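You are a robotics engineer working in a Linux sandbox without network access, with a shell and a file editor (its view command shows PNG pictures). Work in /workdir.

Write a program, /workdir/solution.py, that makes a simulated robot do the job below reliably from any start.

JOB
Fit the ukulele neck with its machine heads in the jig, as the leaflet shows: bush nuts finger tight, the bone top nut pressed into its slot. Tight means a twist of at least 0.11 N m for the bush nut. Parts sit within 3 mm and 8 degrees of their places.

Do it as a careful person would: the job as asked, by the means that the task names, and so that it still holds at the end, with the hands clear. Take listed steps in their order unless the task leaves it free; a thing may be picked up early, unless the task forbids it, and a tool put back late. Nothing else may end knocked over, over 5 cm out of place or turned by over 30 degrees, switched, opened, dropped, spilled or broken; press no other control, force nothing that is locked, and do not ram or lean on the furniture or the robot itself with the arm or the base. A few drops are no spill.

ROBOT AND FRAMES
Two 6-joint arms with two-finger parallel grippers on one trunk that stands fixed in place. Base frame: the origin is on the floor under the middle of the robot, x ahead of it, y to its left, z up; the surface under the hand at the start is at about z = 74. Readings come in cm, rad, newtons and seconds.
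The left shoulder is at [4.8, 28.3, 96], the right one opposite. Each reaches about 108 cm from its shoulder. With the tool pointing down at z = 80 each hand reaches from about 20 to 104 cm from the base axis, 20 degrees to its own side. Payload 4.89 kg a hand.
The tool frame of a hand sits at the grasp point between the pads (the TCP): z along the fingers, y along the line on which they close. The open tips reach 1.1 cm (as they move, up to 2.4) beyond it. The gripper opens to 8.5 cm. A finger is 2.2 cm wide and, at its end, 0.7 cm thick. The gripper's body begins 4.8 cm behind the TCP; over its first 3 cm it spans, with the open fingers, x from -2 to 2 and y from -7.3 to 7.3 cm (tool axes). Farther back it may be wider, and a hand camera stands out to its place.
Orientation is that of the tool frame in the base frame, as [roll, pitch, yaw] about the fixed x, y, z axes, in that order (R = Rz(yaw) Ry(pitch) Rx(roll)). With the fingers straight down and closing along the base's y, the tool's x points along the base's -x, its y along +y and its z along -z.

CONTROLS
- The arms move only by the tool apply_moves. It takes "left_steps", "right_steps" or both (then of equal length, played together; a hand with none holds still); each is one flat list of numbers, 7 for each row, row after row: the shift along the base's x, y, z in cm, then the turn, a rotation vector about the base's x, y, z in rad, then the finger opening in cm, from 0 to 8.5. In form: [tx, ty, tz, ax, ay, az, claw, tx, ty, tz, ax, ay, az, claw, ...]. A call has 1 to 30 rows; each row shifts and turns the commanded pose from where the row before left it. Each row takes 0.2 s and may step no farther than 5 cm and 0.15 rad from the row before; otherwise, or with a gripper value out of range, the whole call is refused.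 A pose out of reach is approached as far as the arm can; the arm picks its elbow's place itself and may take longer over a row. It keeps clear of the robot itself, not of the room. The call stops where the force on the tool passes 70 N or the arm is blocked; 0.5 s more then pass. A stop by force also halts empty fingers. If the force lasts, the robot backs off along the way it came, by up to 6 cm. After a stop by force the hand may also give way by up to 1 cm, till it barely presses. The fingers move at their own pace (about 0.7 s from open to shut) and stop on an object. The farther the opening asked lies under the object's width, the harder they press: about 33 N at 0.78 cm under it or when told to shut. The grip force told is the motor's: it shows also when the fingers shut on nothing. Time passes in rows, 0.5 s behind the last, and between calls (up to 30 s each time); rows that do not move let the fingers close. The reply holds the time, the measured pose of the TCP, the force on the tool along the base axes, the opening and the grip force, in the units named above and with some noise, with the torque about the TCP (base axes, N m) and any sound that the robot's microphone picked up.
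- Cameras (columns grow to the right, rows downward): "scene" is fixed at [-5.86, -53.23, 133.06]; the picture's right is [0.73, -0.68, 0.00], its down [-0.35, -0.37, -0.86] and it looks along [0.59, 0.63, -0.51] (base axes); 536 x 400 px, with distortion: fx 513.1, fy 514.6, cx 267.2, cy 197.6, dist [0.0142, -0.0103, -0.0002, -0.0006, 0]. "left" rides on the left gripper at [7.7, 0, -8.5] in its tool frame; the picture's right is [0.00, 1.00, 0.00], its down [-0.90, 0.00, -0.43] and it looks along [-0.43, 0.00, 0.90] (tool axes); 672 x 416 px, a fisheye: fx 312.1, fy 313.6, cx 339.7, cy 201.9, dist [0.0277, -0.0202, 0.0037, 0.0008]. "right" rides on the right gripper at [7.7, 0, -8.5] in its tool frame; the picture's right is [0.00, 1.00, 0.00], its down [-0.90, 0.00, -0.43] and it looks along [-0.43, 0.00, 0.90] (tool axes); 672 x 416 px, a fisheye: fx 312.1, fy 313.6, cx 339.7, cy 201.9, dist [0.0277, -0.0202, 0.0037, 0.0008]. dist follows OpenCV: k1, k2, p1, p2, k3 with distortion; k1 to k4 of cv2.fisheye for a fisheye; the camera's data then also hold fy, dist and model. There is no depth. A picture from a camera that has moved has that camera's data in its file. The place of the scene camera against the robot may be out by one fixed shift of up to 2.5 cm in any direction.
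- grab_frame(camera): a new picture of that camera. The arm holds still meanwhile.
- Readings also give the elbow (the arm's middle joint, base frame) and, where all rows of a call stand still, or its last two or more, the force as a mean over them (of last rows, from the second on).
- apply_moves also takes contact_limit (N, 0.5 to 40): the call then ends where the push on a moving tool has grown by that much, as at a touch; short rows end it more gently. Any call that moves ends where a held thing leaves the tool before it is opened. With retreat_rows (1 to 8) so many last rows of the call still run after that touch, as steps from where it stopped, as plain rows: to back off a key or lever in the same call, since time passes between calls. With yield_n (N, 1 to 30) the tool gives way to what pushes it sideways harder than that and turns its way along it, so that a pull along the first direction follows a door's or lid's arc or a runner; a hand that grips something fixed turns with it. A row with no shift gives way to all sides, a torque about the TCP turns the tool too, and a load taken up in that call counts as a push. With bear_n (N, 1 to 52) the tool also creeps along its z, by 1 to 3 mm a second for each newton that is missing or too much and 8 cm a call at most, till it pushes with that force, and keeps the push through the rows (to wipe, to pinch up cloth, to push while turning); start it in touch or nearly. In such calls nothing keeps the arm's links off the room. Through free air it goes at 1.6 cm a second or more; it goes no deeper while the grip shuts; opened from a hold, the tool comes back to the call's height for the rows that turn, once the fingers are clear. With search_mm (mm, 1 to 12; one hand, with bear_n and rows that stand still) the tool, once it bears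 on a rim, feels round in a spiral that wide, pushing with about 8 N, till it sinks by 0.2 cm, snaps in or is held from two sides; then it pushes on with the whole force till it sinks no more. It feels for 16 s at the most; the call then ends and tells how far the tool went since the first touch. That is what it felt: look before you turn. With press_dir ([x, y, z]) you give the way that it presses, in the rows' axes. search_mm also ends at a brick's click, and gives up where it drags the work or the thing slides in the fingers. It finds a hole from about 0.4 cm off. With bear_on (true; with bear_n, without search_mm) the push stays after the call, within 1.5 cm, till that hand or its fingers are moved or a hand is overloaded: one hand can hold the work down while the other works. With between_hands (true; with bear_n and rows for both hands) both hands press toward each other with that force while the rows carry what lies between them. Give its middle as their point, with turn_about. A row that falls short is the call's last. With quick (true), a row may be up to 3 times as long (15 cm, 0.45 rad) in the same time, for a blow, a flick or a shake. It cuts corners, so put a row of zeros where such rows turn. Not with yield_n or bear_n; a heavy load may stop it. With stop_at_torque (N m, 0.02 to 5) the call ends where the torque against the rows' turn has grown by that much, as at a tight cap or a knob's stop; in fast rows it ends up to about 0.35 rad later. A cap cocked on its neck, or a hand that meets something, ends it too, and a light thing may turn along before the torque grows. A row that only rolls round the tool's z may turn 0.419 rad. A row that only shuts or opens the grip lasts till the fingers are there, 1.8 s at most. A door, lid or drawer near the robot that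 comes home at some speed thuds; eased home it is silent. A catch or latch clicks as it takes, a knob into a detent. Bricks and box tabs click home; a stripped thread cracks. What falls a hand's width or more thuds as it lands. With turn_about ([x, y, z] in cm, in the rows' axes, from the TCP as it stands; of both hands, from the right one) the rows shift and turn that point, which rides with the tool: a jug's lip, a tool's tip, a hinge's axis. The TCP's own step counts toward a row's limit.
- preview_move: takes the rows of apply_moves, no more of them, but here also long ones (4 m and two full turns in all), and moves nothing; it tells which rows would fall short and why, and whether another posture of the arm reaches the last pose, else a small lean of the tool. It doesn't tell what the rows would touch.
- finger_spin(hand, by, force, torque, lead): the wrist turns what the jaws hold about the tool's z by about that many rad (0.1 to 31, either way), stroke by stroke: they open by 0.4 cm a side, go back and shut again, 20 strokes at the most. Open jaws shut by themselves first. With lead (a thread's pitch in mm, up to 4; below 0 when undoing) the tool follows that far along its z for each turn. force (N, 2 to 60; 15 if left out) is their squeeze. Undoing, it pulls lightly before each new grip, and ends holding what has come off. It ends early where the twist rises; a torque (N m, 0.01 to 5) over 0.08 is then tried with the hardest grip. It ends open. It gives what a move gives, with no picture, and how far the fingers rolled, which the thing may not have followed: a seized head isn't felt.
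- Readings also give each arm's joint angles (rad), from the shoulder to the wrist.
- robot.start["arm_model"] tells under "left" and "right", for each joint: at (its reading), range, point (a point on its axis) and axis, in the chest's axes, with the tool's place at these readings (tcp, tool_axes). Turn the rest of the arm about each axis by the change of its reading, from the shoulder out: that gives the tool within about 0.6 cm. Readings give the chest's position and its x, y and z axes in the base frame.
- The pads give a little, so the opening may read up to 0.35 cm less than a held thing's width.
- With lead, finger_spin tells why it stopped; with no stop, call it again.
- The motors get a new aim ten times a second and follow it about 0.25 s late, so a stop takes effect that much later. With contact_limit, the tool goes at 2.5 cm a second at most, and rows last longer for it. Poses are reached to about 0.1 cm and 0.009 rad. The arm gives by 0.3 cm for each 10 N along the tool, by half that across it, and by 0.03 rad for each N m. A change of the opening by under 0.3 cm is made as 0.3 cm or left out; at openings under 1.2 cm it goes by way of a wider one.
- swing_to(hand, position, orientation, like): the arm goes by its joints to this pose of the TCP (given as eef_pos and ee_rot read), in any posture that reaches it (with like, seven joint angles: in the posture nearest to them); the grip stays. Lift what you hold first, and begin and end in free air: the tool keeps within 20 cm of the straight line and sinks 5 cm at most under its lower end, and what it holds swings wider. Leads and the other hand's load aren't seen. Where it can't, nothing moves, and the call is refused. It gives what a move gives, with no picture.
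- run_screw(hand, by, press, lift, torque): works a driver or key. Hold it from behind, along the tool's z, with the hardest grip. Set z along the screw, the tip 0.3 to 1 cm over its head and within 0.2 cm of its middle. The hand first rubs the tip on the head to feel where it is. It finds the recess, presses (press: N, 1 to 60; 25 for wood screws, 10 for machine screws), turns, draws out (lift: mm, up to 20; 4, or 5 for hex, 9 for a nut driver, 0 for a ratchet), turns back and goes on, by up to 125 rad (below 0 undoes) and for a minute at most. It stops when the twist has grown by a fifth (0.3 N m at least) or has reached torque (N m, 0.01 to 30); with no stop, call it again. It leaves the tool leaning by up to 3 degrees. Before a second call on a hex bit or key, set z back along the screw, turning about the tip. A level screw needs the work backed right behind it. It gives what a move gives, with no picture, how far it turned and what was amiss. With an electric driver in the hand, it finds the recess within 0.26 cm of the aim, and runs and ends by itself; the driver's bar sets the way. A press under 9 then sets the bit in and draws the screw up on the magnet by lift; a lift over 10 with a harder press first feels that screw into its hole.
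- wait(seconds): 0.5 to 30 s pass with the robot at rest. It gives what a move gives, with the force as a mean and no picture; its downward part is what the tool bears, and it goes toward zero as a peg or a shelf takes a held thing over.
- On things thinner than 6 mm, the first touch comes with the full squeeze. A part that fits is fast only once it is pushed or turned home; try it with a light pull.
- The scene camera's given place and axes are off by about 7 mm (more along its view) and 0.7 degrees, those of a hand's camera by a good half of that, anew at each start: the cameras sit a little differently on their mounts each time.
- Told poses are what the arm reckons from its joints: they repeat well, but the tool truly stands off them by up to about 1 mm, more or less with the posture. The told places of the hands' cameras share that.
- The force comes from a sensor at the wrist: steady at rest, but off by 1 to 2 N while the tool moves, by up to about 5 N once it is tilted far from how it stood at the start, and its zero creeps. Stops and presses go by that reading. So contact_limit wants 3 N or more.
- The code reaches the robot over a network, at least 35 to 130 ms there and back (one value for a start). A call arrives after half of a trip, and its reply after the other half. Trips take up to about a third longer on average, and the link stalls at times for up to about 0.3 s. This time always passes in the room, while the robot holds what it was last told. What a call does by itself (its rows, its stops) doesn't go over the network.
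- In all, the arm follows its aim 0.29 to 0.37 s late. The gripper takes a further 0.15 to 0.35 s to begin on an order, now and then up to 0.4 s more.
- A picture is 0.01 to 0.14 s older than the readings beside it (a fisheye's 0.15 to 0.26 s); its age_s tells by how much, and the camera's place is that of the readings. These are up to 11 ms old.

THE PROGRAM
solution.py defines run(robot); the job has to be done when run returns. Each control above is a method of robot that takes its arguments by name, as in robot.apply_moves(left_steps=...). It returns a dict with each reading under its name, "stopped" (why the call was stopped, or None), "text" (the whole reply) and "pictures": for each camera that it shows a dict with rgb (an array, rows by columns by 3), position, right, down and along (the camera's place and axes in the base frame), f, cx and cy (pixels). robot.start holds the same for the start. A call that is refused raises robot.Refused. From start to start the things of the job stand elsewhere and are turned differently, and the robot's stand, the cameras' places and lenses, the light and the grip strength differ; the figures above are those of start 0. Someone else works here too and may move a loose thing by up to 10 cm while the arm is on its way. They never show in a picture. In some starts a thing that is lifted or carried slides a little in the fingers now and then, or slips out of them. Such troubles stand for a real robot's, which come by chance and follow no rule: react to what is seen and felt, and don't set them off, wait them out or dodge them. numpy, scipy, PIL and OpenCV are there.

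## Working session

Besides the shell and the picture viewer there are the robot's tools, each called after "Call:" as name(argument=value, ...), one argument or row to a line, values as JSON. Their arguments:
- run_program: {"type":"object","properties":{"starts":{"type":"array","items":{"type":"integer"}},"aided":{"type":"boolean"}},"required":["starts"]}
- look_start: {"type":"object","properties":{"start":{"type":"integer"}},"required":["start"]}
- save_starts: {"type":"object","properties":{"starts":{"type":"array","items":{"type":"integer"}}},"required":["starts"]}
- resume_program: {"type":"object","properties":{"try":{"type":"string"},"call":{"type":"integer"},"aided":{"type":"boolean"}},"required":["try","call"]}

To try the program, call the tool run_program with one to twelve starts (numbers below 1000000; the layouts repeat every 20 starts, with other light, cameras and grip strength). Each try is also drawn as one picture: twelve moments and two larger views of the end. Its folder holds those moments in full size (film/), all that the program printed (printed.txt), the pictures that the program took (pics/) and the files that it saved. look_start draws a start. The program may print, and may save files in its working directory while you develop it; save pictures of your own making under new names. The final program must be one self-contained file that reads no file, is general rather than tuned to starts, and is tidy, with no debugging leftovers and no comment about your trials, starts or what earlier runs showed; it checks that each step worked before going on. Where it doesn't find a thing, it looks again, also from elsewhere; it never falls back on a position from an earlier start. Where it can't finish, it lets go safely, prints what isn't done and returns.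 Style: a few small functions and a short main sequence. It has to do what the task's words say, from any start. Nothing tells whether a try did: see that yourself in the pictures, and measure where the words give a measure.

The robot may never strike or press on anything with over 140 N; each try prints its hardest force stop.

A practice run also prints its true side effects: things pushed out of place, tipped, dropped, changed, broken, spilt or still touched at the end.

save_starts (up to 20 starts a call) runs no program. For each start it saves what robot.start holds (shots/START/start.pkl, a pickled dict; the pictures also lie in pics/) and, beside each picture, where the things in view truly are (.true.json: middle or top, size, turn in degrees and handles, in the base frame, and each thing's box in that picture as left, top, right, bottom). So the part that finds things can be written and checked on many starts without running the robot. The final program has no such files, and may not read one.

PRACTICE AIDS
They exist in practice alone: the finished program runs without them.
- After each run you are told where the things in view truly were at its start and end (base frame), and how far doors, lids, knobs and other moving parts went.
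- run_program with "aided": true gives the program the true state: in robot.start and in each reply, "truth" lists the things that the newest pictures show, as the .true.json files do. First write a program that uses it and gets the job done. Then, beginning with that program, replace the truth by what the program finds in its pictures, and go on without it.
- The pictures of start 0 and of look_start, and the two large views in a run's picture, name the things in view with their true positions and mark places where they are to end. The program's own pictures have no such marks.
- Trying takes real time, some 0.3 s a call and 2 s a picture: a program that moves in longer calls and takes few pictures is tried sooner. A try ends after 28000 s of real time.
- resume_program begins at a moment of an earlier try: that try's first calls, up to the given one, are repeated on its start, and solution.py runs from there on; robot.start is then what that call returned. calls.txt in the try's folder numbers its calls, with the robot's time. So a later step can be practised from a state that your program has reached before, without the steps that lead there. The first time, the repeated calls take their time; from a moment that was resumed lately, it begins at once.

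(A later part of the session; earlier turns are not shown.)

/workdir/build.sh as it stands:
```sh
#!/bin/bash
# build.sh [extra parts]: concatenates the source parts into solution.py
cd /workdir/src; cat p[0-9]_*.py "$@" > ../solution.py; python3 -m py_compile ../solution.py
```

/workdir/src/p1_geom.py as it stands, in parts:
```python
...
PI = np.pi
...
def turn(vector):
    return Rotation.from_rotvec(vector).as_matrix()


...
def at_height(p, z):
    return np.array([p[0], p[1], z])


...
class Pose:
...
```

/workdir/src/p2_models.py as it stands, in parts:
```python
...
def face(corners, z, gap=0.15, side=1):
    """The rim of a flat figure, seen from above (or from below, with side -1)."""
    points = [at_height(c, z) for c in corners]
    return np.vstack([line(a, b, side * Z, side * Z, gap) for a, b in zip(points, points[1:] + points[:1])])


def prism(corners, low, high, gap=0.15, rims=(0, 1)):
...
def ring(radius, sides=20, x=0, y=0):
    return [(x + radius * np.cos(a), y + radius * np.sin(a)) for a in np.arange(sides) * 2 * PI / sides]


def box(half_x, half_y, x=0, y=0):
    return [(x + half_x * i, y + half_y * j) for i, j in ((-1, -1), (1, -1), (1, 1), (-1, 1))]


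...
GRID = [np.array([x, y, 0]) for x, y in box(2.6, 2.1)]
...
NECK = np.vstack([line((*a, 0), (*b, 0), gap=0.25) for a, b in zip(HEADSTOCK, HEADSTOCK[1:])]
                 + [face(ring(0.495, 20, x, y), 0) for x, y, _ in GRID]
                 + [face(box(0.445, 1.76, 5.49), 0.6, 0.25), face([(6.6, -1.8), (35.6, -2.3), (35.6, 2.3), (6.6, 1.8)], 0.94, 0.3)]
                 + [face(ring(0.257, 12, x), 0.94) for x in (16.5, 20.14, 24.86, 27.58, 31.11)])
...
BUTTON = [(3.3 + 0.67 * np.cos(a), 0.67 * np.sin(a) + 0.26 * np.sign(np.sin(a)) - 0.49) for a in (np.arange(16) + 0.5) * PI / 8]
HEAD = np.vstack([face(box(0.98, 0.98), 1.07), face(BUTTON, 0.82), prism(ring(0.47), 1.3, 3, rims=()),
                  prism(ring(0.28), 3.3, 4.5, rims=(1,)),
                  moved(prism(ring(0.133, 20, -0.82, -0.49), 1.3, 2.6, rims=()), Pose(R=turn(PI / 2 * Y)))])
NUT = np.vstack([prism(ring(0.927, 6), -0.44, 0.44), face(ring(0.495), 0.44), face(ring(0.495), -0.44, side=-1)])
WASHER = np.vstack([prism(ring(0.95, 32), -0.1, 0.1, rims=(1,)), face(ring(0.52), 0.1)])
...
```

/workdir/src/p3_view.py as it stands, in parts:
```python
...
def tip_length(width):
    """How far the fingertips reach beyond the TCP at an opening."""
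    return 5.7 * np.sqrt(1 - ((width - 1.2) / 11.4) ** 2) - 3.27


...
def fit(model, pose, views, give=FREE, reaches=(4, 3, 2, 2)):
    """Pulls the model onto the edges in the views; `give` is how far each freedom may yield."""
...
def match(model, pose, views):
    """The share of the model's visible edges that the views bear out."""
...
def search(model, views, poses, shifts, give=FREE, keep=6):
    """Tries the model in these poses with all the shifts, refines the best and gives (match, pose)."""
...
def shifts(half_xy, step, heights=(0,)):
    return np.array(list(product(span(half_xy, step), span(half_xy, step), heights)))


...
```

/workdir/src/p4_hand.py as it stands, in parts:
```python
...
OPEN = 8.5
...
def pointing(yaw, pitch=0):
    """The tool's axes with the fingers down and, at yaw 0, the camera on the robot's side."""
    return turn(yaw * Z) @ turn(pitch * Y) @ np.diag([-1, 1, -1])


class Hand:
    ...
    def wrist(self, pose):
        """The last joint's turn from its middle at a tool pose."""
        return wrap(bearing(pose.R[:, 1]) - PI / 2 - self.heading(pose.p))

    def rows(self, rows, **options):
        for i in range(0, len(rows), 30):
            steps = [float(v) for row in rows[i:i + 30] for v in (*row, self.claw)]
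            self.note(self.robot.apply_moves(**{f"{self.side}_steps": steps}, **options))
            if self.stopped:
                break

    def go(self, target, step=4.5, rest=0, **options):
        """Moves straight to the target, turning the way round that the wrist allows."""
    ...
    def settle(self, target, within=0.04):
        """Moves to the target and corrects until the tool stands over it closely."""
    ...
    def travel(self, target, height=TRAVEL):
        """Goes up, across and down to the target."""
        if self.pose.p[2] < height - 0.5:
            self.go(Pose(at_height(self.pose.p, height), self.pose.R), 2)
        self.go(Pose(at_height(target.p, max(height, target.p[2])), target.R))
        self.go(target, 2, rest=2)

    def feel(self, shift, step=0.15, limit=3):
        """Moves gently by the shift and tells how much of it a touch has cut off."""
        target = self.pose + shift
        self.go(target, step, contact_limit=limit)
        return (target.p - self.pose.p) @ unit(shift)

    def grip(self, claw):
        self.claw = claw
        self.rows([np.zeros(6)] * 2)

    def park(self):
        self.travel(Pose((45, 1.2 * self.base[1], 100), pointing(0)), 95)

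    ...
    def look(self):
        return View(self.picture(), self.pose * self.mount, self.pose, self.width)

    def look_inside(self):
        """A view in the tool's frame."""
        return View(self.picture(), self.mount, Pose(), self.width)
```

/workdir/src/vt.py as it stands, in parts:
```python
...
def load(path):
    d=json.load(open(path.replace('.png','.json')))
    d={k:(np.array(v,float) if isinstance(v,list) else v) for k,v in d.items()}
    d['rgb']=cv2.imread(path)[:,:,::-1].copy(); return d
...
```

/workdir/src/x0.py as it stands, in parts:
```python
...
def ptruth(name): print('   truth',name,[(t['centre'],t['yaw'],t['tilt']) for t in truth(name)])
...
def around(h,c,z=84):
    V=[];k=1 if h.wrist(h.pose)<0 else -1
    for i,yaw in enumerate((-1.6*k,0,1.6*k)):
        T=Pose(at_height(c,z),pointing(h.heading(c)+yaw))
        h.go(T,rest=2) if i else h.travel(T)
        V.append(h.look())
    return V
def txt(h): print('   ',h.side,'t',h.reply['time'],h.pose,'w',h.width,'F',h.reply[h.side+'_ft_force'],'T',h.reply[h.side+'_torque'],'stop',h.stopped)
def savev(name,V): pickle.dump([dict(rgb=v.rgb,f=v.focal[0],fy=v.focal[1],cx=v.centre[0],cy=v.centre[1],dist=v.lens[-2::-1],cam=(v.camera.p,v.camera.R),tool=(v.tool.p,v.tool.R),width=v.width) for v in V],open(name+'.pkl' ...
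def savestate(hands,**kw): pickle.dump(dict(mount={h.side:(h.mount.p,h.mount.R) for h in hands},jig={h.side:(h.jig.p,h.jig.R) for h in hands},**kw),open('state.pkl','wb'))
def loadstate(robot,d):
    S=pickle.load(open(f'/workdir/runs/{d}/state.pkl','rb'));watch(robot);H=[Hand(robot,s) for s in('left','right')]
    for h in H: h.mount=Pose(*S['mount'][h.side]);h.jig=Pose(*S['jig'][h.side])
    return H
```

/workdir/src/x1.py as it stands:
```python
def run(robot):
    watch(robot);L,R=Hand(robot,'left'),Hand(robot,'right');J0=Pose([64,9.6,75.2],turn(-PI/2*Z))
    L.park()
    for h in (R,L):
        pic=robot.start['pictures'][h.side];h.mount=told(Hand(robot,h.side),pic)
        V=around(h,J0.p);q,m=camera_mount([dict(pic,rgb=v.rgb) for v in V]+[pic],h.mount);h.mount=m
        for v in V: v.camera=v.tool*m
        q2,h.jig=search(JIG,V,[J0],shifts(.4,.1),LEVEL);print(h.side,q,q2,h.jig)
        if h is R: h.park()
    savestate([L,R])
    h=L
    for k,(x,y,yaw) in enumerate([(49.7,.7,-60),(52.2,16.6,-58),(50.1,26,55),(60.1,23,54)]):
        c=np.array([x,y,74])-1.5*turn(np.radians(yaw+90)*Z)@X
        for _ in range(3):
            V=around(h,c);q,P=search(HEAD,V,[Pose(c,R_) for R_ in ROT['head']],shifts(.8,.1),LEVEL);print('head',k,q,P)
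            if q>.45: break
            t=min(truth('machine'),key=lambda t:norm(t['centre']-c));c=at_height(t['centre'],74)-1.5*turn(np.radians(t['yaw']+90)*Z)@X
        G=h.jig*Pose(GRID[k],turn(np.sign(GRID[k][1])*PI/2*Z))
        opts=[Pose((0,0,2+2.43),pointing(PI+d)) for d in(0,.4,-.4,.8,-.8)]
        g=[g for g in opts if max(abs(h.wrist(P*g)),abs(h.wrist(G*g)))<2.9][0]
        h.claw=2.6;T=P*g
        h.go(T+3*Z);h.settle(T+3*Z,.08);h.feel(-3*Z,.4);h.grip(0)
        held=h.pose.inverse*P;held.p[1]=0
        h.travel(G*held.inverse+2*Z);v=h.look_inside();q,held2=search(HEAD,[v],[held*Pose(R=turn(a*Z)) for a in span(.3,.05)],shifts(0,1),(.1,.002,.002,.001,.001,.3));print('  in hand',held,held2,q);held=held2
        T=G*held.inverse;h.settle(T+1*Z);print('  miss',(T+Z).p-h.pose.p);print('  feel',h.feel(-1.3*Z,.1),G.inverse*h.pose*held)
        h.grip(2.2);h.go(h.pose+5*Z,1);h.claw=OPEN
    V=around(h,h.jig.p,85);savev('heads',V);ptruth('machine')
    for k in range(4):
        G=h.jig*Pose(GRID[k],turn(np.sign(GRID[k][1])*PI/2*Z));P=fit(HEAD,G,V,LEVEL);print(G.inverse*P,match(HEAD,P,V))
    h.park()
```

Call:
run_program(
  starts=[20,60,100,80],
  aided=true,
)

```text
start 20: the program ran to its end; ended at 67 s after 26 calls; force stops 0; side effects: uke head1 is still touched; picture: runs/018_start20/film.png
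truly, at the start (base frame, cm): ukulele neck middle [41.0, -5.2, 76.7], turned -90.0 degrees; machine head middle [60.1, 23.1, 76.3], turned 54.0 degrees; bush washer middle [53.3, -7.5, 75.7], turned -90.0 degrees; machine head middle [52.2, 16.7, 76.3], turned -58.0 degrees; bush washer middle [53.3, -11.7, 75.7], turned -90.0 degrees; machine head middle [50.1, 26.0, 76.3], turned 55.0 degrees; bush washer middle [53.3, -15.9, 75.7], turned -90.0 degrees; machine head middle [49.7, 0.7, 76.3], turned -60.0 degrees; bush washer middle [53.3, -20.1, 75.7], turned -90.0 degrees; bush nut middle [34.4, -1.8, 74.4], turned -151.0 degrees; bush nut middle [35.4, 2.8, 74.4], turned -4.0 degrees; bush nut middle [48.7, 11.0, 74.4], turned -80.0 degrees; bush nut middle [52.0, -4.2, 74.9], turned -76.0 degrees; bone top nut middle [57.0, -30.0, 74.5], turned -153.0 degrees; address label middle [58.8, 34.0, 81.5], turned -90.0 degrees; back plate middle [62.0, -48.0, 74.8], turned -90.0 degrees
truly, at the end (base frame, cm): ukulele neck middle [41.0, -5.2, 76.7], turned -90.0 degrees; machine head middle [60.1, 23.1, 76.3], turned 54.0 degrees; bush washer middle [53.3, -7.5, 75.7], turned -90.0 degrees; machine head middle [55.1, 11.3, 83.8], turned 15.0 degrees; bush washer middle [53.3, -11.7, 75.7], turned -90.0 degrees; machine head middle [50.1, 26.0, 76.3], turned 55.0 degrees; bush washer middle [53.3, -15.9, 75.7], turned -90.0 degrees; machine head middle [49.7, 0.7, 76.3], turned -60.0 degrees; bush washer middle [53.3, -20.1, 75.7], turned -90.0 degrees; bush nut middle [34.4, -1.8, 74.4], turned -151.0 degrees; bush nut middle [35.4, 2.8, 74.4], turned -4.0 degrees; bush nut middle [48.7, 11.0, 74.4], turned -80.0 degrees; bush nut middle [52.0, -4.2,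 74.9], turned -76.0 degrees; bone top nut middle [57.0, -30.0, 74.5], turned -153.0 degrees; neck stand middle [41.0, -6.8, 74.8], turned -90.0 degrees; new board middle [52.5, -50.0, 75.2], turned -90.0 degrees
2.2
4 <[55.32  9.8  84.2 ] yaw 104.3 tilt 179.8> 2.2 [1.5 0.2 0.4] 0 
9 <[55.28  9.79 84.19] yaw 104.4 tilt 179.9> 2.2 [1.5 0.2 0.4] 0 
14 <[55.34  9.79 84.19] yaw 104.6 tilt 179.9> 2.2 [1.5 0.1 0.4] 0

start 60: the program ran to its end; ended at 65 s after 26 calls; force stops 0; side effects: uke head1 is still touched; picture: runs/018_start60/film.png
truly, at the start (base frame, cm): ukulele neck middle [41.0, -5.2, 76.7], turned -90.0 degrees; machine head middle [60.1, 23.0, 76.3], turned 54.0 degrees; bush washer middle [53.3, -7.5, 75.7], turned -90.0 degrees; machine head middle [52.2, 16.6, 76.3], turned -58.0 degrees; bush washer middle [53.3, -11.7, 75.7], turned -90.0 degrees; machine head middle [50.1, 26.0, 76.3], turned 55.0 degrees; bush washer middle [53.3, -15.9, 75.7], turned -90.0 degrees; machine head middle [49.7, 0.7, 76.3], turned -60.0 degrees; bush washer middle [53.3, -20.1, 75.7], turned -90.0 degrees; bush nut middle [34.4, -1.8, 74.4], turned -151.0 degrees; bush nut middle [35.4, 2.8, 74.4], turned -4.0 degrees; bush nut middle [48.7, 11.0, 74.4], turned -80.0 degrees; bush nut middle [52.0, -4.2, 74.9], turned -76.0 degrees; bone top nut middle [57.0, -30.0, 74.5], turned -153.0 degrees; address label middle [58.8, 34.0, 81.5], turned -90.0 degrees; label feeder middle [63.1, 34.0, 77.7], turned -90.0 degrees
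truly, at the end (base frame, cm): ukulele neck middle [41.0, -5.2, 76.7], turned -90.0 degrees; machine head middle [60.1, 23.0, 76.3], turned 54.0 degrees; bush washer middle [53.3, -7.5, 75.7], turned -90.0 degrees; machine head middle [55.2, 11.1, 83.8], turned 14.0 degrees; bush washer middle [53.3, -11.7, 75.7], turned -90.0 degrees; machine head middle [50.1, 26.0, 76.3], turned 55.0 degrees; bush washer middle [53.3, -15.9, 75.7], turned -90.0 degrees; machine head middle [49.7, 0.7, 76.3], turned -60.0 degrees; bush washer middle [53.3, -20.1, 75.7], turned -90.0 degrees; bush nut middle [34.4, -1.8, 74.4], turned -151.0 degrees; bush nut middle [35.4, 2.8, 74.4], turned -4.0 degrees; bush nut middle [48.7, 11.0, 74.4], turned -80.0 degrees; bush nut middle [52.0, -4.2, 74.9], turned -76.0 degrees; bone top nut middle [57.0, -30.0, 74.5], turned -153.0 degrees; neck stand middle [41.0, -6.8, 74.8], turned -90.0 degrees; address label middle [58.8, 34.0, 81.5], turned -90.0 degrees
2.21
4 <[55.43  9.83 84.22] yaw 104.5 tilt 179.8> 2.21 [1.4 0.2 0.4] 0 
9 <[55.39  9.77 84.21] yaw 104.4 tilt 179.7> 2.21 [1.3 0.1 0.4] 0 
14 <[55.4   9.75 84.2 ] yaw 104.5 tilt 179.8> 2.21 [1.4 0.1 0.4] 0

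start 100: the program ran to its end; ended at 67 s after 26 calls; force stops 0; side effects: uke head1 is still touched; picture: runs/018_start100/film.png
truly, at the start (base frame, cm): ukulele neck middle [41.0, -5.2, 76.7], turned -90.0 degrees; machine head middle [60.1, 23.0, 76.3], turned 54.0 degrees; bush washer middle [53.3, -7.5, 75.7], turned -90.0 degrees; machine head middle [52.2, 16.6, 76.3], turned -58.0 degrees; bush washer middle [53.3, -11.7, 75.7], turned -90.0 degrees; machine head middle [50.1, 26.0, 76.3], turned 55.0 degrees; bush washer middle [53.3, -15.9, 75.7], turned -90.0 degrees; machine head middle [49.7, 0.7, 76.3], turned -60.0 degrees; bush washer middle [53.3, -20.1, 75.7], turned -90.0 degrees; bush nut middle [34.4, -1.8, 74.4], turned -151.0 degrees; bush nut middle [35.4, 2.8, 74.4], turned -4.0 degrees; bush nut middle [48.7, 11.0, 74.4], turned -80.0 degrees; bush nut middle [52.0, -4.2, 74.9], turned -76.0 degrees; bone top nut middle [57.0, -30.0, 74.5], turned -153.0 degrees; address label middle [58.8, 34.0, 81.5], turned -90.0 degrees; label feeder middle [63.1, 34.0, 77.7], turned -90.0 degrees
truly, at the end (base frame, cm): ukulele neck middle [41.0, -5.2, 76.7], turned -90.0 degrees; machine head middle [60.1, 23.0, 76.3], turned 54.0 degrees; bush washer middle [53.3, -7.5, 75.7], turned -90.0 degrees; machine head middle [55.2, 11.2, 83.7], turned 14.0 degrees; bush washer middle [53.3, -11.7, 75.7], turned -90.0 degrees; machine head middle [50.1, 26.0, 76.3], turned 55.0 degrees; bush washer middle [53.3, -15.9, 75.7], turned -90.0 degrees; machine head middle [49.7, 0.7, 76.3], turned -60.0 degrees; bush washer middle [53.3, -20.1, 75.7], turned -90.0 degrees; bush nut middle [34.4, -1.8, 74.4], turned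 -151.0 degrees; bush nut middle [35.4, 2.8, 74.4], turned -4.0 degrees; bush nut middle [48.7, 11.0, 74.4], turned -80.0 degrees; bush nut middle [52.0, -4.2, 74.9], turned -76.0 degrees; bone top nut middle [57.0, -30.0, 74.5], turned -153.0 degrees; neck stand middle [41.0, -6.8, 74.8], turned -90.0 degrees; new board middle [52.5, -50.0, 75.2], turned -90.0 degrees
2.21
4 <[55.37  9.73 84.24] yaw 104.4 tilt 179.7> 2.21 [1.5 0.2 0.4] 0 
9 <[55.31  9.76 84.23] yaw 104.5 tilt 179.7> 2.21 [1.4 0.2 0.4] 0 
14 <[55.37  9.8  84.2 ] yaw 104.4 tilt 179.7> 2.21 [1.4 0.2 0.5] 0

start 80: the program ran to its end; ended at 65 s after 26 calls; force stops 0; side effects: uke head1 is still touched; picture: runs/018_start80/film.png
truly, at the start (base frame, cm): ukulele neck middle [41.0, -5.2, 76.7], turned -90.0 degrees; machine head middle [60.1, 23.1, 76.3], turned 54.0 degrees; bush washer middle [53.3, -7.5, 75.7], turned -90.0 degrees; machine head middle [52.2, 16.7, 76.3], turned -58.0 degrees; bush washer middle [53.3, -11.7, 75.7], turned -90.0 degrees; machine head middle [50.1, 26.0, 76.3], turned 55.0 degrees; bush washer middle [53.3, -15.9, 75.7], turned -90.0 degrees; machine head middle [49.7, 0.7, 76.3], turned -60.0 degrees; bush washer middle [53.3, -20.1, 75.7], turned -90.0 degrees; bush nut middle [34.4, -1.8, 74.4], turned -151.0 degrees; bush nut middle [35.4, 2.8, 74.4], turned -4.0 degrees; bush nut middle [48.7, 11.0, 74.4], turned -80.0 degrees; bush nut middle [52.0, -4.2, 74.9], turned -76.0 degrees; bone top nut middle [57.0, -30.0, 74.5], turned -153.0 degrees; address label middle [58.8, 34.0, 81.5], turned -90.0 degrees; label feeder middle [63.1, 34.0, 77.7], turned -90.0 degrees
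truly, at the end (base frame, cm): ukulele neck middle [41.0, -5.2, 76.7], turned -90.0 degrees; machine head middle [60.1, 23.1, 76.3], turned 54.0 degrees; bush washer middle [53.3, -7.5, 75.7], turned -90.0 degrees; machine head middle [55.1, 11.2, 83.7], turned 15.0 degrees; bush washer middle [53.3, -11.7, 75.7], turned -90.0 degrees; machine head middle [50.1, 26.0, 76.3], turned 55.0 degrees; bush washer middle [53.3, -15.9, 75.7], turned -90.0 degrees; machine head middle [49.7, 0.7, 76.3], turned -60.0 degrees; bush washer middle [53.3, -20.1, 75.7], turned -90.0 degrees; bush nut middle [34.4, -1.8, 74.4], turned -151.0 degrees; bush nut middle [35.4, 2.8, 74.4], turned -4.0 degrees; bush nut middle [48.7, 11.0, 74.4], turned -80.0 degrees; bush nut middle [52.0, -4.2, 74.9], turned -76.0 degrees; bone top nut middle [57.0, -30.0, 74.5], turned -153.0 degrees; neck stand middle [41.0, -6.8, 74.8], turned -90.0 degrees; address label middle [58.8, 34.0, 81.5], turned -90.0 degrees
2.21
4 <[55.43  9.79 84.17] yaw 104.4 tilt 179.7> 2.21 [1.4 0.1 0.5] 0 
9 <[55.32  9.76 84.19] yaw 104.3 tilt 179.9> 2.21 [1.4 0.2 0.4] 0 
14 <[55.32  9.75 84.19] yaw 104.6 tilt 179.7> 2.21 [1.5 0.2 0.5] 0
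```

```bash
cd /workdir
python3 - <<'E'
s=open('/workdir/src/x1.py').read()
s=s.replace("2+2.43","1.3+2.43").replace("(0,.4,-.4,.8,-.8)","(0,.4,-.4,.8,-.8)").replace("h.go(T+3*Z);h.settle(T+3*Z,.08);h.feel(-3*Z,.4)","h.go(T+4*Z);h.settle(T+4*Z,.08);h.feel(-4*Z,.4)")
s=s.replace("    h.park()\n","    h.park()\n")
s+='''
    h=R;N0=Pose([41,9.65,76.8],turn(-PI/2*Z));V=around(h,N0((5,0,0)),87);q,N=search(NECK,V,[N0],shifts(.4,.1));print('neck',q,N)
    g=Pose((14.5,0,-.35+tip_length(4)),pointing(PI));print(h.wrist(N*g),h.wrist(h.jig*g))
    h.claw=6.5;h.travel(N*g+3*Z);h.look();h.settle(N*g+3*Z);print(h.feel(-3*Z,.3));h.rows([np.zeros(6)]*4);txt(h);h.grip(0);txt(h);held=h.pose.inverse*N
    h.go(h.pose+8*Z,1,rest=5);txt(h);print(h.reply['right_mean force'])
    savestate([L,R],held=(held.p,held.R))
'''
open('/workdir/src/x1.py','w').write(s)
E
./build.sh x0.py x1.py
```

```text
(no output)
```

Call:
run_program(
  starts=[20],
  aided=true,
)

```text
start 20: the program ran to its end; ended at 257 s after 141 calls; force stops 0; side effects: uke neck is still touched; picture: runs/019_start20/film.png
truly, at the start (base frame, cm): ukulele neck middle [41.0, -5.2, 76.7], turned -90.0 degrees; machine head middle [60.1, 23.1, 76.3], turned 54.0 degrees; bush washer middle [53.3, -7.5, 75.7], turned -90.0 degrees; machine head middle [52.2, 16.7, 76.3], turned -58.0 degrees; bush washer middle [53.3, -11.7, 75.7], turned -90.0 degrees; machine head middle [50.1, 26.0, 76.3], turned 55.0 degrees; bush washer middle [53.3, -15.9, 75.7], turned -90.0 degrees; machine head middle [49.7, 0.7, 76.3], turned -60.0 degrees; bush washer middle [53.3, -20.1, 75.7], turned -90.0 degrees; bush nut middle [34.4, -1.8, 74.4], turned -151.0 degrees; bush nut middle [35.4,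 2.8, 74.4], turned -4.0 degrees; bush nut middle [48.7, 11.0, 74.4], turned -80.0 degrees; bush nut middle [52.0, -4.2, 74.9], turned -76.0 degrees; bone top nut middle [57.0, -30.0, 74.5], turned -153.0 degrees; address label middle [58.8, 34.0, 81.5], turned -90.0 degrees; back plate middle [62.0, -48.0, 74.8], turned -90.0 degrees
truly, at the end (base frame, cm): ukulele neck middle [41.0, -5.2, 84.7], turned -90.0 degrees; machine head middle [67.5, 12.1, 77.5], turned -89.0 degrees; bush washer middle [53.3, -7.5, 75.7], turned -90.0 degrees; machine head middle [60.5, 7.2, 77.5], turned 91.0 degrees; bush washer middle [53.3, -11.7, 75.7], turned -90.0 degrees; machine head middle [67.5, 6.9, 77.5], turned -90.0 degrees; bush washer middle [53.3, -15.9, 75.7], turned -90.0 degrees; machine head middle [60.4, 12.4, 77.5], turned 90.0 degrees; bush washer middle [53.3, -20.1, 75.7], turned -90.0 degrees; bush nut middle [34.4, -1.8, 74.4], turned -151.0 degrees; bush nut middle [35.4, 2.8, 74.4], turned -4.0 degrees; bush nut middle [48.7, 11.0, 74.4], turned -80.0 degrees; bush nut middle [52.0, -4.2, 74.9], turned -76.0 degrees; bone top nut middle [57.0, -30.0, 74.5], turned -153.0 degrees; neck stand middle [41.0, -6.8, 74.8], turned -90.0 degrees; fittings board middle [51.5, -16.5, 74.8], turned -90.0 degrees
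truly, parts that move: blue mailer right outer wall turns from 90 (shut) to 0 (open) degrees: -0 at the start, -0 to -0 on the way, -0 at the end; blue mailer right wall top turns from 90 (shut) to 0 (open) degrees: -0 at the start, -0 to -0 on the way, -0 at the end
right 0.871453535702546 0.7890109076064635 <[63.98  9.64 75.22] yaw -89.9 tilt 0.0>
left 0.8642722285733725 0.7803854881214329 <[63.99  9.63 75.17] yaw -89.9 tilt 0.0>
head 0 0.7195114959837142 <[48.4   0.12 73.93] yaw 30.2 tilt 0.0>
  in hand <[-0.01  0.    3.77] yaw -0.2 tilt 179.9> <[ 0.   -0.    3.77] yaw 0.1 tilt 179.9> 0.5839712428536884
  miss [0.027 0.009 0.014]
  feel 0.28999999999976894 <[ 0.01 -0.   -0.02] yaw -0.1 tilt 0.1>
head 1 0.707299685940835 <[50.86 16.03 73.92] yaw 31.8 tilt 0.0>
  in hand <[0.1  0.   3.78] yaw 0.1 tilt 179.9> <[0.06 0.   3.78] yaw 0.7 tilt 179.9> 0.6269406547385528
  miss [-0.029  0.002 -0.05 ]
  feel 0.18999999999985157 <[-0.03  0.02 -0.06] yaw -0.0 tilt 0.3>
head 2 0.7108456283703856 <[51.12 25.05 73.88] yaw 145.3 tilt 0.0>
  in hand <[-0.07  0.    3.76] yaw -0.0 tilt 179.5> <[-0.12 -0.    3.76] yaw 0.0 tilt 179.5> 0.47820260269843806
  miss [-0.024 -0.024 -0.007]
  feel 0.399999999999698 <[0.02 0.03 0.11] yaw 0.2 tilt 0.1>
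head 3 0.6838319044651247 <[61.17 22.04 73.91] yaw 144.2 tilt 0.0>
  in hand <[-0.03  0.    3.78] yaw 0.1 tilt 179.7> <[-0.04  0.    3.78] yaw 0.7 tilt 179.7> 0.4983913757959979
  miss [0.004 0.022 0.003]
  feel 0.23999999999981025 <[ 0.01 -0.01 -0.06] yaw 0.1 tilt 0.0>
   truth machine [([67.5, 12.1, 77.5], -89.0, 0), ([60.5, 7.2, 77.5], 91.0, 0), ([67.5, 6.9, 77.5], -90.0, 0), ([60.4, 12.4, 77.5], 90.0, 0)]
<[ 0.05  0.01 -0.1 ] yaw -0.2 tilt 0.0> 0.649180321424693
<[ 0.02  0.02 -0.09] yaw 0.5 tilt 0.0> 0.65207968549206
<[-0.05 -0.03 -0.07] yaw 0.1 tilt 0.0> 0.6243263890446075
<[ 0.01 -0.05 -0.05] yaw 0.9 tilt 0.0> 0.5964784702359776
neck 0.69949647559325 <[41.    9.62 76.91] yaw -90.0 tilt 0.3>
0.7562440459177218 1.0027852387580642
0.06999999999996984
    right t 251.8 <[40.98 -4.89 78.86] yaw -89.9 tilt 179.9> w 6.51 F [0.2, 0.2, 0.2] T [-0.03, 0.03, 0.02] stop None
    right t 253.5 <[40.98 -4.89 78.87] yaw -89.9 tilt 179.9> w 3.91 F [-0.5, -0.1, 1.4] T [-0.1, 0.04, 0.01] stop None
    right t 257.1 <[40.96 -4.9  86.81] yaw -89.9 tilt 179.9> w 3.91 F [0.6, 0.4, -2.3] T [-0.02, 0.05, -0.03] stop None
[0.33, 0.32, -2.33]
```

```bash
cd /workdir && python3 - <<'E'
s=open('/workdir/src/p2_models.py').read()
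s=s.replace("face(box(0.98, 0.98), 1.07), face(BUTTON, 0.82), prism(ring(0.47), 1.3, 3, rims=())","face(box(0.98, 0.98), 1), face(BUTTON, 0.75), prism(ring(0.47), 1.2, 2.9, rims=())").replace("3.3, 4.5, rims","3.2, 4.45, rims").replace("20, -0.82, -0.49","20, -0.75, -0.49")
open('/workdir/src/p2_models.py','w').write(s)
E
cat > src/x2.py <<'E'
def run(robot):
    L,R=loadstate(robot,'019_start20');held=Pose(*pickle.load(open('/workdir/runs/019_start20/state.pkl','rb'))['held']);R.claw=0
    R.travel(R.jig*Pose((0,0,6.2))*held.inverse,87)
    G=L.jig*Pose((0,0,6.2));V=[]
    for a in(-.8,.8):
        T=Pose(at_height(G((-2,0,0)),87),pointing(-PI/2+a));L.go(T,rest=2) if V else L.travel(T,92);V.append(L.look())
    q,N=search(NECK,V,[R.pose*held],shifts(.4,.1));print(q,G.inverse*N,[G.inverse*fit(NECK,N,[v]) for v in V]);ptruth('neck');savev('neck',V)
    held=R.pose.inverse*N;T=G*held.inverse
    R.settle(T);print(G.inverse*R.pose*held)
    v=L.look();print(G.inverse*fit(NECK,R.pose*held,[v],(1,1,.002,.001,.001,.5)))
    for i in range(3):
        print(R.feel(-Z*min(4.2,R.pose.p[2]-T.p[2]+4.2),.1),L.jig.inverse*R.pose*held);txt(R)
        if R.stopped: break
    v=L.look();print(L.jig.inverse*fit(NECK,R.pose*held,[v]));ptruth('neck');ptruth('machine')
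E
./build.sh x0.py x2.py
```

```text
(no output)
```

Call:
resume_program(
  try="019_start20",
  call=141,
  aided=true,
)

```text
start 20: the program ran to its end; ended at 287 s after 17 calls; force stops 0; side effects: uke neck is still touched; picture: runs/020_start20/film.png
truly, at the start (base frame, cm): ukulele neck middle [41.0, -5.2, 76.7], turned -90.0 degrees; machine head middle [60.1, 23.1, 76.3], turned 54.0 degrees; bush washer middle [53.3, -7.5, 75.7], turned -90.0 degrees; machine head middle [52.2, 16.7, 76.3], turned -58.0 degrees; bush washer middle [53.3, -11.7, 75.7], turned -90.0 degrees; machine head middle [50.1, 26.0, 76.3], turned 55.0 degrees; bush washer middle [53.3, -15.9, 75.7], turned -90.0 degrees; machine head middle [49.7, 0.7, 76.3], turned -60.0 degrees; bush washer middle [53.3, -20.1, 75.7], turned -90.0 degrees; bush nut middle [34.4, -1.8, 74.4], turned -151.0 degrees; bush nut middle [35.4, 2.8, 74.4], turned -4.0 degrees; bush nut middle [48.7, 11.0, 74.4], turned -80.0 degrees; bush nut middle [52.0, -4.2, 74.9], turned -76.0 degrees; bone top nut middle [57.0, -30.0, 74.5], turned -153.0 degrees; address label middle [58.8, 34.0, 81.5], turned -90.0 degrees; back plate middle [62.0, -48.0, 74.8], turned -90.0 degrees
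truly, at the end (base frame, cm): ukulele neck middle [64.0, -5.1, 77.6], turned -90.0 degrees; machine head middle [67.5, 12.1, 77.5], turned -89.0 degrees; bush washer middle [53.3, -7.5, 75.7], turned -90.0 degrees; machine head middle [60.5, 7.2, 77.5], turned 91.0 degrees; bush washer middle [53.3, -11.7, 75.7], turned -90.0 degrees; machine head middle [67.5, 6.9, 77.5], turned -90.0 degrees; bush washer middle [53.3, -15.9, 75.7], turned -90.0 degrees; machine head middle [60.4, 12.4, 77.5], turned 90.0 degrees; bush washer middle [53.3, -20.1, 75.7], turned -90.0 degrees; bush nut middle [34.4, -1.8, 74.4], turned -151.0 degrees; bush nut middle [35.4, 2.8, 74.4], turned -4.0 degrees; bush nut middle [48.7, 11.0, 74.4], turned -80.0 degrees; bush nut middle [52.0, -4.2, 74.9], turned -76.0 degrees; bone top nut middle [57.0, -30.0, 74.5], turned -153.0 degrees; fittings board middle [51.5, -16.5, 74.8], turned -90.0 degrees; leaflet middle [85.8, -0.8, 87.3], turned -99.0 degrees
truly, parts that move: blue mailer right outer wall turns from 90 (shut) to 0 (open) degrees: -0 at the start, -0 to -0 on the way, -0 at the end; blue mailer right wall top turns from 90 (shut) to 0 (open) degrees: -0 at the start, -0 to -0 on the way, -0 at the end
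0.6533667465431984 <[ 0.01  0.01 -0.  ] yaw -0.0 tilt 0.4> [<[-0.06  0.12  0.17] yaw -0.6 tilt 0.9>, <[-0.    0.    0.01] yaw -0.1 tilt 0.5>]
   truth neck [([64.0, -5.2, 81.3], -90.0, 0)]
<[-0.   -0.01  0.09] yaw -0.0 tilt 0.2>
<[-0.02 -0.06  0.09] yaw -0.0 tilt 0.2>
0.46999999999990116 <[-0.03  0.02  2.53] yaw -0.0 tilt 0.1>
    right t 286.9 <[63.98 -4.84 79.65] yaw -89.9 tilt 179.8> w 3.91 F [-0.1, 0.0, -1.9] T [0.0, -0.04, 0.01] stop stopped in row 10 (right hand): the force on the tool changed by as much as was asked; the commanded pose now lies on the row's line, as far along as the tool got
<[-0.08 -0.14  2.68] yaw 0.6 tilt 1.4>
   truth neck [([64.0, -5.1, 77.6], -90.0, 0)]
   truth machine [([67.5, 12.1, 77.5], -89.0, 0), ([60.5, 7.2, 77.5], 91.0, 0), ([67.5, 6.9, 77.5], -90.0, 0), ([60.4, 12.4, 77.5], 90.0, 0)]
```

```bash
cd /workdir && cat > src/x2.py <<'E'
def run(robot):
    L,R=loadstate(robot,'019_start20');R.claw=0
    z=R.pose.p[2];R.feel(-.5*Z,.05,8);print(R.pose.p[2]-z);R.grip(6);R.go(R.pose+7*Z,1);R.claw=OPEN;R.park()
    h=L;V=around(h,h.jig((1,0,0)),86);N=fit(NECK,h.jig*Pose((0,0,2.45)),V);print('neck',h.jig.inverse*N,match(NECK,N,V));ptruth('neck');savev('neck',V)
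    savestate([L,R],neck=(N.p,N.R))
    for k,y in enumerate((-7.5,-11.7,-15.9,-20.1)):
        c=np.array([53.3,y,75.7]);h.claw=OPEN;V=around(h,c);q,P=search(WASHER,V,[Pose(c)],shifts(.4,.1),(1,1,1,.2,.2,.001));print('washer',q,P)
        T=Pose(P.p+(2.42-.3)*Z,pointing(0));h.claw=3;h.go(T+2*Z);h.settle(T+2*Z,.08);f=h.feel(-2*Z,.3);h.grip(0)
        held=h.pose.inverse*Pose(P.p);held.p[1]=0;G=Pose(N(GRID[k]))+.1*Z
        h.go(h.pose+7*Z,1.5);h.travel(G*held.inverse+3*Z,86);v=h.look_inside();savev(f'w{k}',[v]);q,held2=search(WASHER,[v],[held],shifts(0,1),(.1,.002,.002,.001,.001,.001));print('  in hand',f,h.width,held,held2,q)
        T=G*held.inverse+[0,(0,.05,.1,.15)[k],0];h.settle(T+1.2*Z);print('  feel',h.feel(-1.4*Z,.08),(h.pose*held).p-G.p,h.reply['left_ft_force']);h.look();ptruth('washer')
        h.grip(2.6);h.go(h.pose+5*Z,1);h.look();ptruth('washer')
    h.claw=OPEN;V=around(h,h.jig((1,0,0)),85);savev('washers',V)
E
./build.sh x0.py x2.py
```

```text
(no output)
```

Call:
resume_program(
  try="020_start20",
  call=158,
  aided=true,
)

```text
start 20: the program ran to its end; ended at 483 s after 123 calls; force stops 0; side effects: none; picture: runs/021_start20/film.png
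truly, at the start (base frame, cm): ukulele neck middle [41.0, -5.2, 76.7], turned -90.0 degrees; machine head middle [60.1, 23.1, 76.3], turned 54.0 degrees; bush washer middle [53.3, -7.5, 75.7], turned -90.0 degrees; machine head middle [52.2, 16.7, 76.3], turned -58.0 degrees; bush washer middle [53.3, -11.7, 75.7], turned -90.0 degrees; machine head middle [50.1, 26.0, 76.3], turned 55.0 degrees; bush washer middle [53.3, -15.9, 75.7], turned -90.0 degrees; machine head middle [49.7, 0.7, 76.3], turned -60.0 degrees; bush washer middle [53.3, -20.1, 75.7], turned -90.0 degrees; bush nut middle [34.4, -1.8, 74.4], turned -151.0 degrees; bush nut middle [35.4, 2.8, 74.4], turned -4.0 degrees; bush nut middle [48.7, 11.0, 74.4], turned -80.0 degrees; bush nut middle [52.0, -4.2, 74.9], turned -76.0 degrees; bone top nut middle [57.0, -30.0, 74.5], turned -153.0 degrees; address label middle [58.8, 34.0, 81.5], turned -90.0 degrees; back plate middle [62.0, -48.0, 74.8], turned -90.0 degrees
truly, at the end (base frame, cm): ukulele neck middle [64.0, -5.2, 77.5], turned -90.0 degrees; machine head middle [67.5, 12.1, 77.5], turned -89.0 degrees; bush washer middle [61.9, 12.2, 77.8], turned -90.0 degrees; machine head middle [60.5, 7.2, 77.5], turned 90.0 degrees; bush washer middle [61.9, 7.0, 77.8], turned -90.0 degrees; machine head middle [67.5, 6.8, 77.5], turned -90.0 degrees; bush washer middle [66.1, 7.0, 77.8], turned -89.0 degrees; machine head middle [60.5, 12.4, 77.5], turned 90.0 degrees; bush washer middle [66.1, 12.2, 77.8], turned -89.0 degrees; bush nut middle [34.4, -1.8, 74.4], turned -151.0 degrees; bush nut middle [35.4, 2.8, 74.4], turned -4.0 degrees; bush nut middle [48.7, 11.0, 74.4], turned -80.0 degrees; bush nut middle [52.0, -4.2, 74.9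], turned -76.0 degrees; bone top nut middle [57.0, -30.0, 74.5], turned -153.0 degrees; leaflet middle [85.8, -0.8, 87.3], turned -99.0 degrees; new board middle [52.5, -50.0, 75.2], turned -90.0 degrees
0.0
neck <[ 0.03 -0.03  2.48] yaw -0.1 tilt 0.0> 0.6307124385159241
   truth neck [([64.0, -5.2, 77.5], -90.0, 0)]
washer 0.7844169621731408 <[53.3  -7.5  75.61] yaw 0.0 tilt 1.5>
  in hand -0.07999999999995829 1.77 <[-0.01  0.    2.09] yaw -179.7 tilt 179.8> <[-0.02 -0.    2.09] yaw -179.7 tilt 179.8> 0.37851942905122715
  feel 0.4799999999996611 [-0.024  0.011  0.286] [-0.8, 0.0, 1.4]
   truth washer [([61.9, 12.2, 78.1], -90.0, 1), ([53.3, -11.7, 75.7], -90.0, 0), ([53.3, -15.9, 75.7], -90.0, 0), ([53.3, -20.1, 75.7], -90.0, 0)]
   truth washer [([61.9, 12.2, 77.8], -90.0, 0), ([53.3, -11.7, 75.7], -90.0, 0), ([53.3, -15.9, 75.7], -90.0, 0), ([53.3, -20.1, 75.7], -90.0, 0)]
washer 0.787189956610377 <[ 53.28 -11.69  75.61] yaw 0.0 tilt 1.0>
  in hand -0.029999999999986135 1.77 <[0.05 0.   2.07] yaw 179.6 tilt 180.0> <[ 0.02 -0.    2.07] yaw 179.6 tilt 180.0> 0.42838230443920183
  feel 0.49999999999965705 [0.029 0.023 0.294] [-0.7, 0.8, 1.6]
   truth washer [([61.9, 12.2, 77.8], -90.0, 0), ([61.9, 7.0, 78.1], -90.0, 1), ([53.3, -15.9, 75.7], -90.0, 0), ([53.3, -20.1, 75.7], -90.0, 0)]
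   truth washer [([61.9, 12.2, 77.8], -90.0, 0), ([61.9, 7.0, 77.8], -90.0, 0), ([53.3, -15.9, 75.7], -90.0, 0), ([53.3, -20.1, 75.7], -90.0, 0)]
washer 0.8045139797128741 <[ 53.28 -15.91  75.59] yaw 0.0 tilt 2.0>
  in hand 0.029999999999986135 1.77 <[0.05 0.   2.18] yaw 180.0 tilt 179.8> <[ 0.01 -0.    2.18] yaw 180.0 tilt 179.8> 0.4641942681989659
  feel 0.6699999999995231 [0.026 0.059 0.511] [-0.6, 0.7, 0.5]
   truth washer [([61.9, 12.2, 77.8], -90.0, 0), ([61.9, 7.0, 77.8], -90.0, 0), ([66.1, 7.1, 78.4], -90.0, 0), ([53.3, -20.1, 75.7], -90.0, 0)]
   truth washer [([61.9, 12.2, 77.8], -90.0, 0), ([61.9, 7.0, 77.8], -90.0, 0), ([66.1, 7.0, 77.8], -89.0, 0), ([53.3, -20.1, 75.7], -90.0, 0)]
washer 0.7830376230074936 <[ 53.3  -20.09  75.58] yaw 0.0 tilt 1.3>
  in hand -0.07999999999995829 1.77 <[0.03 0.   2.09] yaw -179.7 tilt 180.0> <[0.01 0.   2.09] yaw -179.7 tilt 180.0> 0.49502785636900853
  feel 0.4099999999997179 [0.    0.074 0.263] [-0.9, 1.1, 0.9]
   truth washer [([61.9, 12.2, 77.8], -90.0, 0), ([61.9, 7.0, 77.8], -90.0, 0), ([66.1, 7.0, 77.8], -89.0, 0), ([66.1, 12.3, 78.1], -90.0, 0)]
   truth washer [([61.9, 12.2, 77.8], -90.0, 0), ([61.9, 7.0, 77.8], -90.0, 0), ([66.1, 7.0, 77.8], -89.0, 0), ([66.1, 12.2, 77.8], -89.0, 0)]
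```

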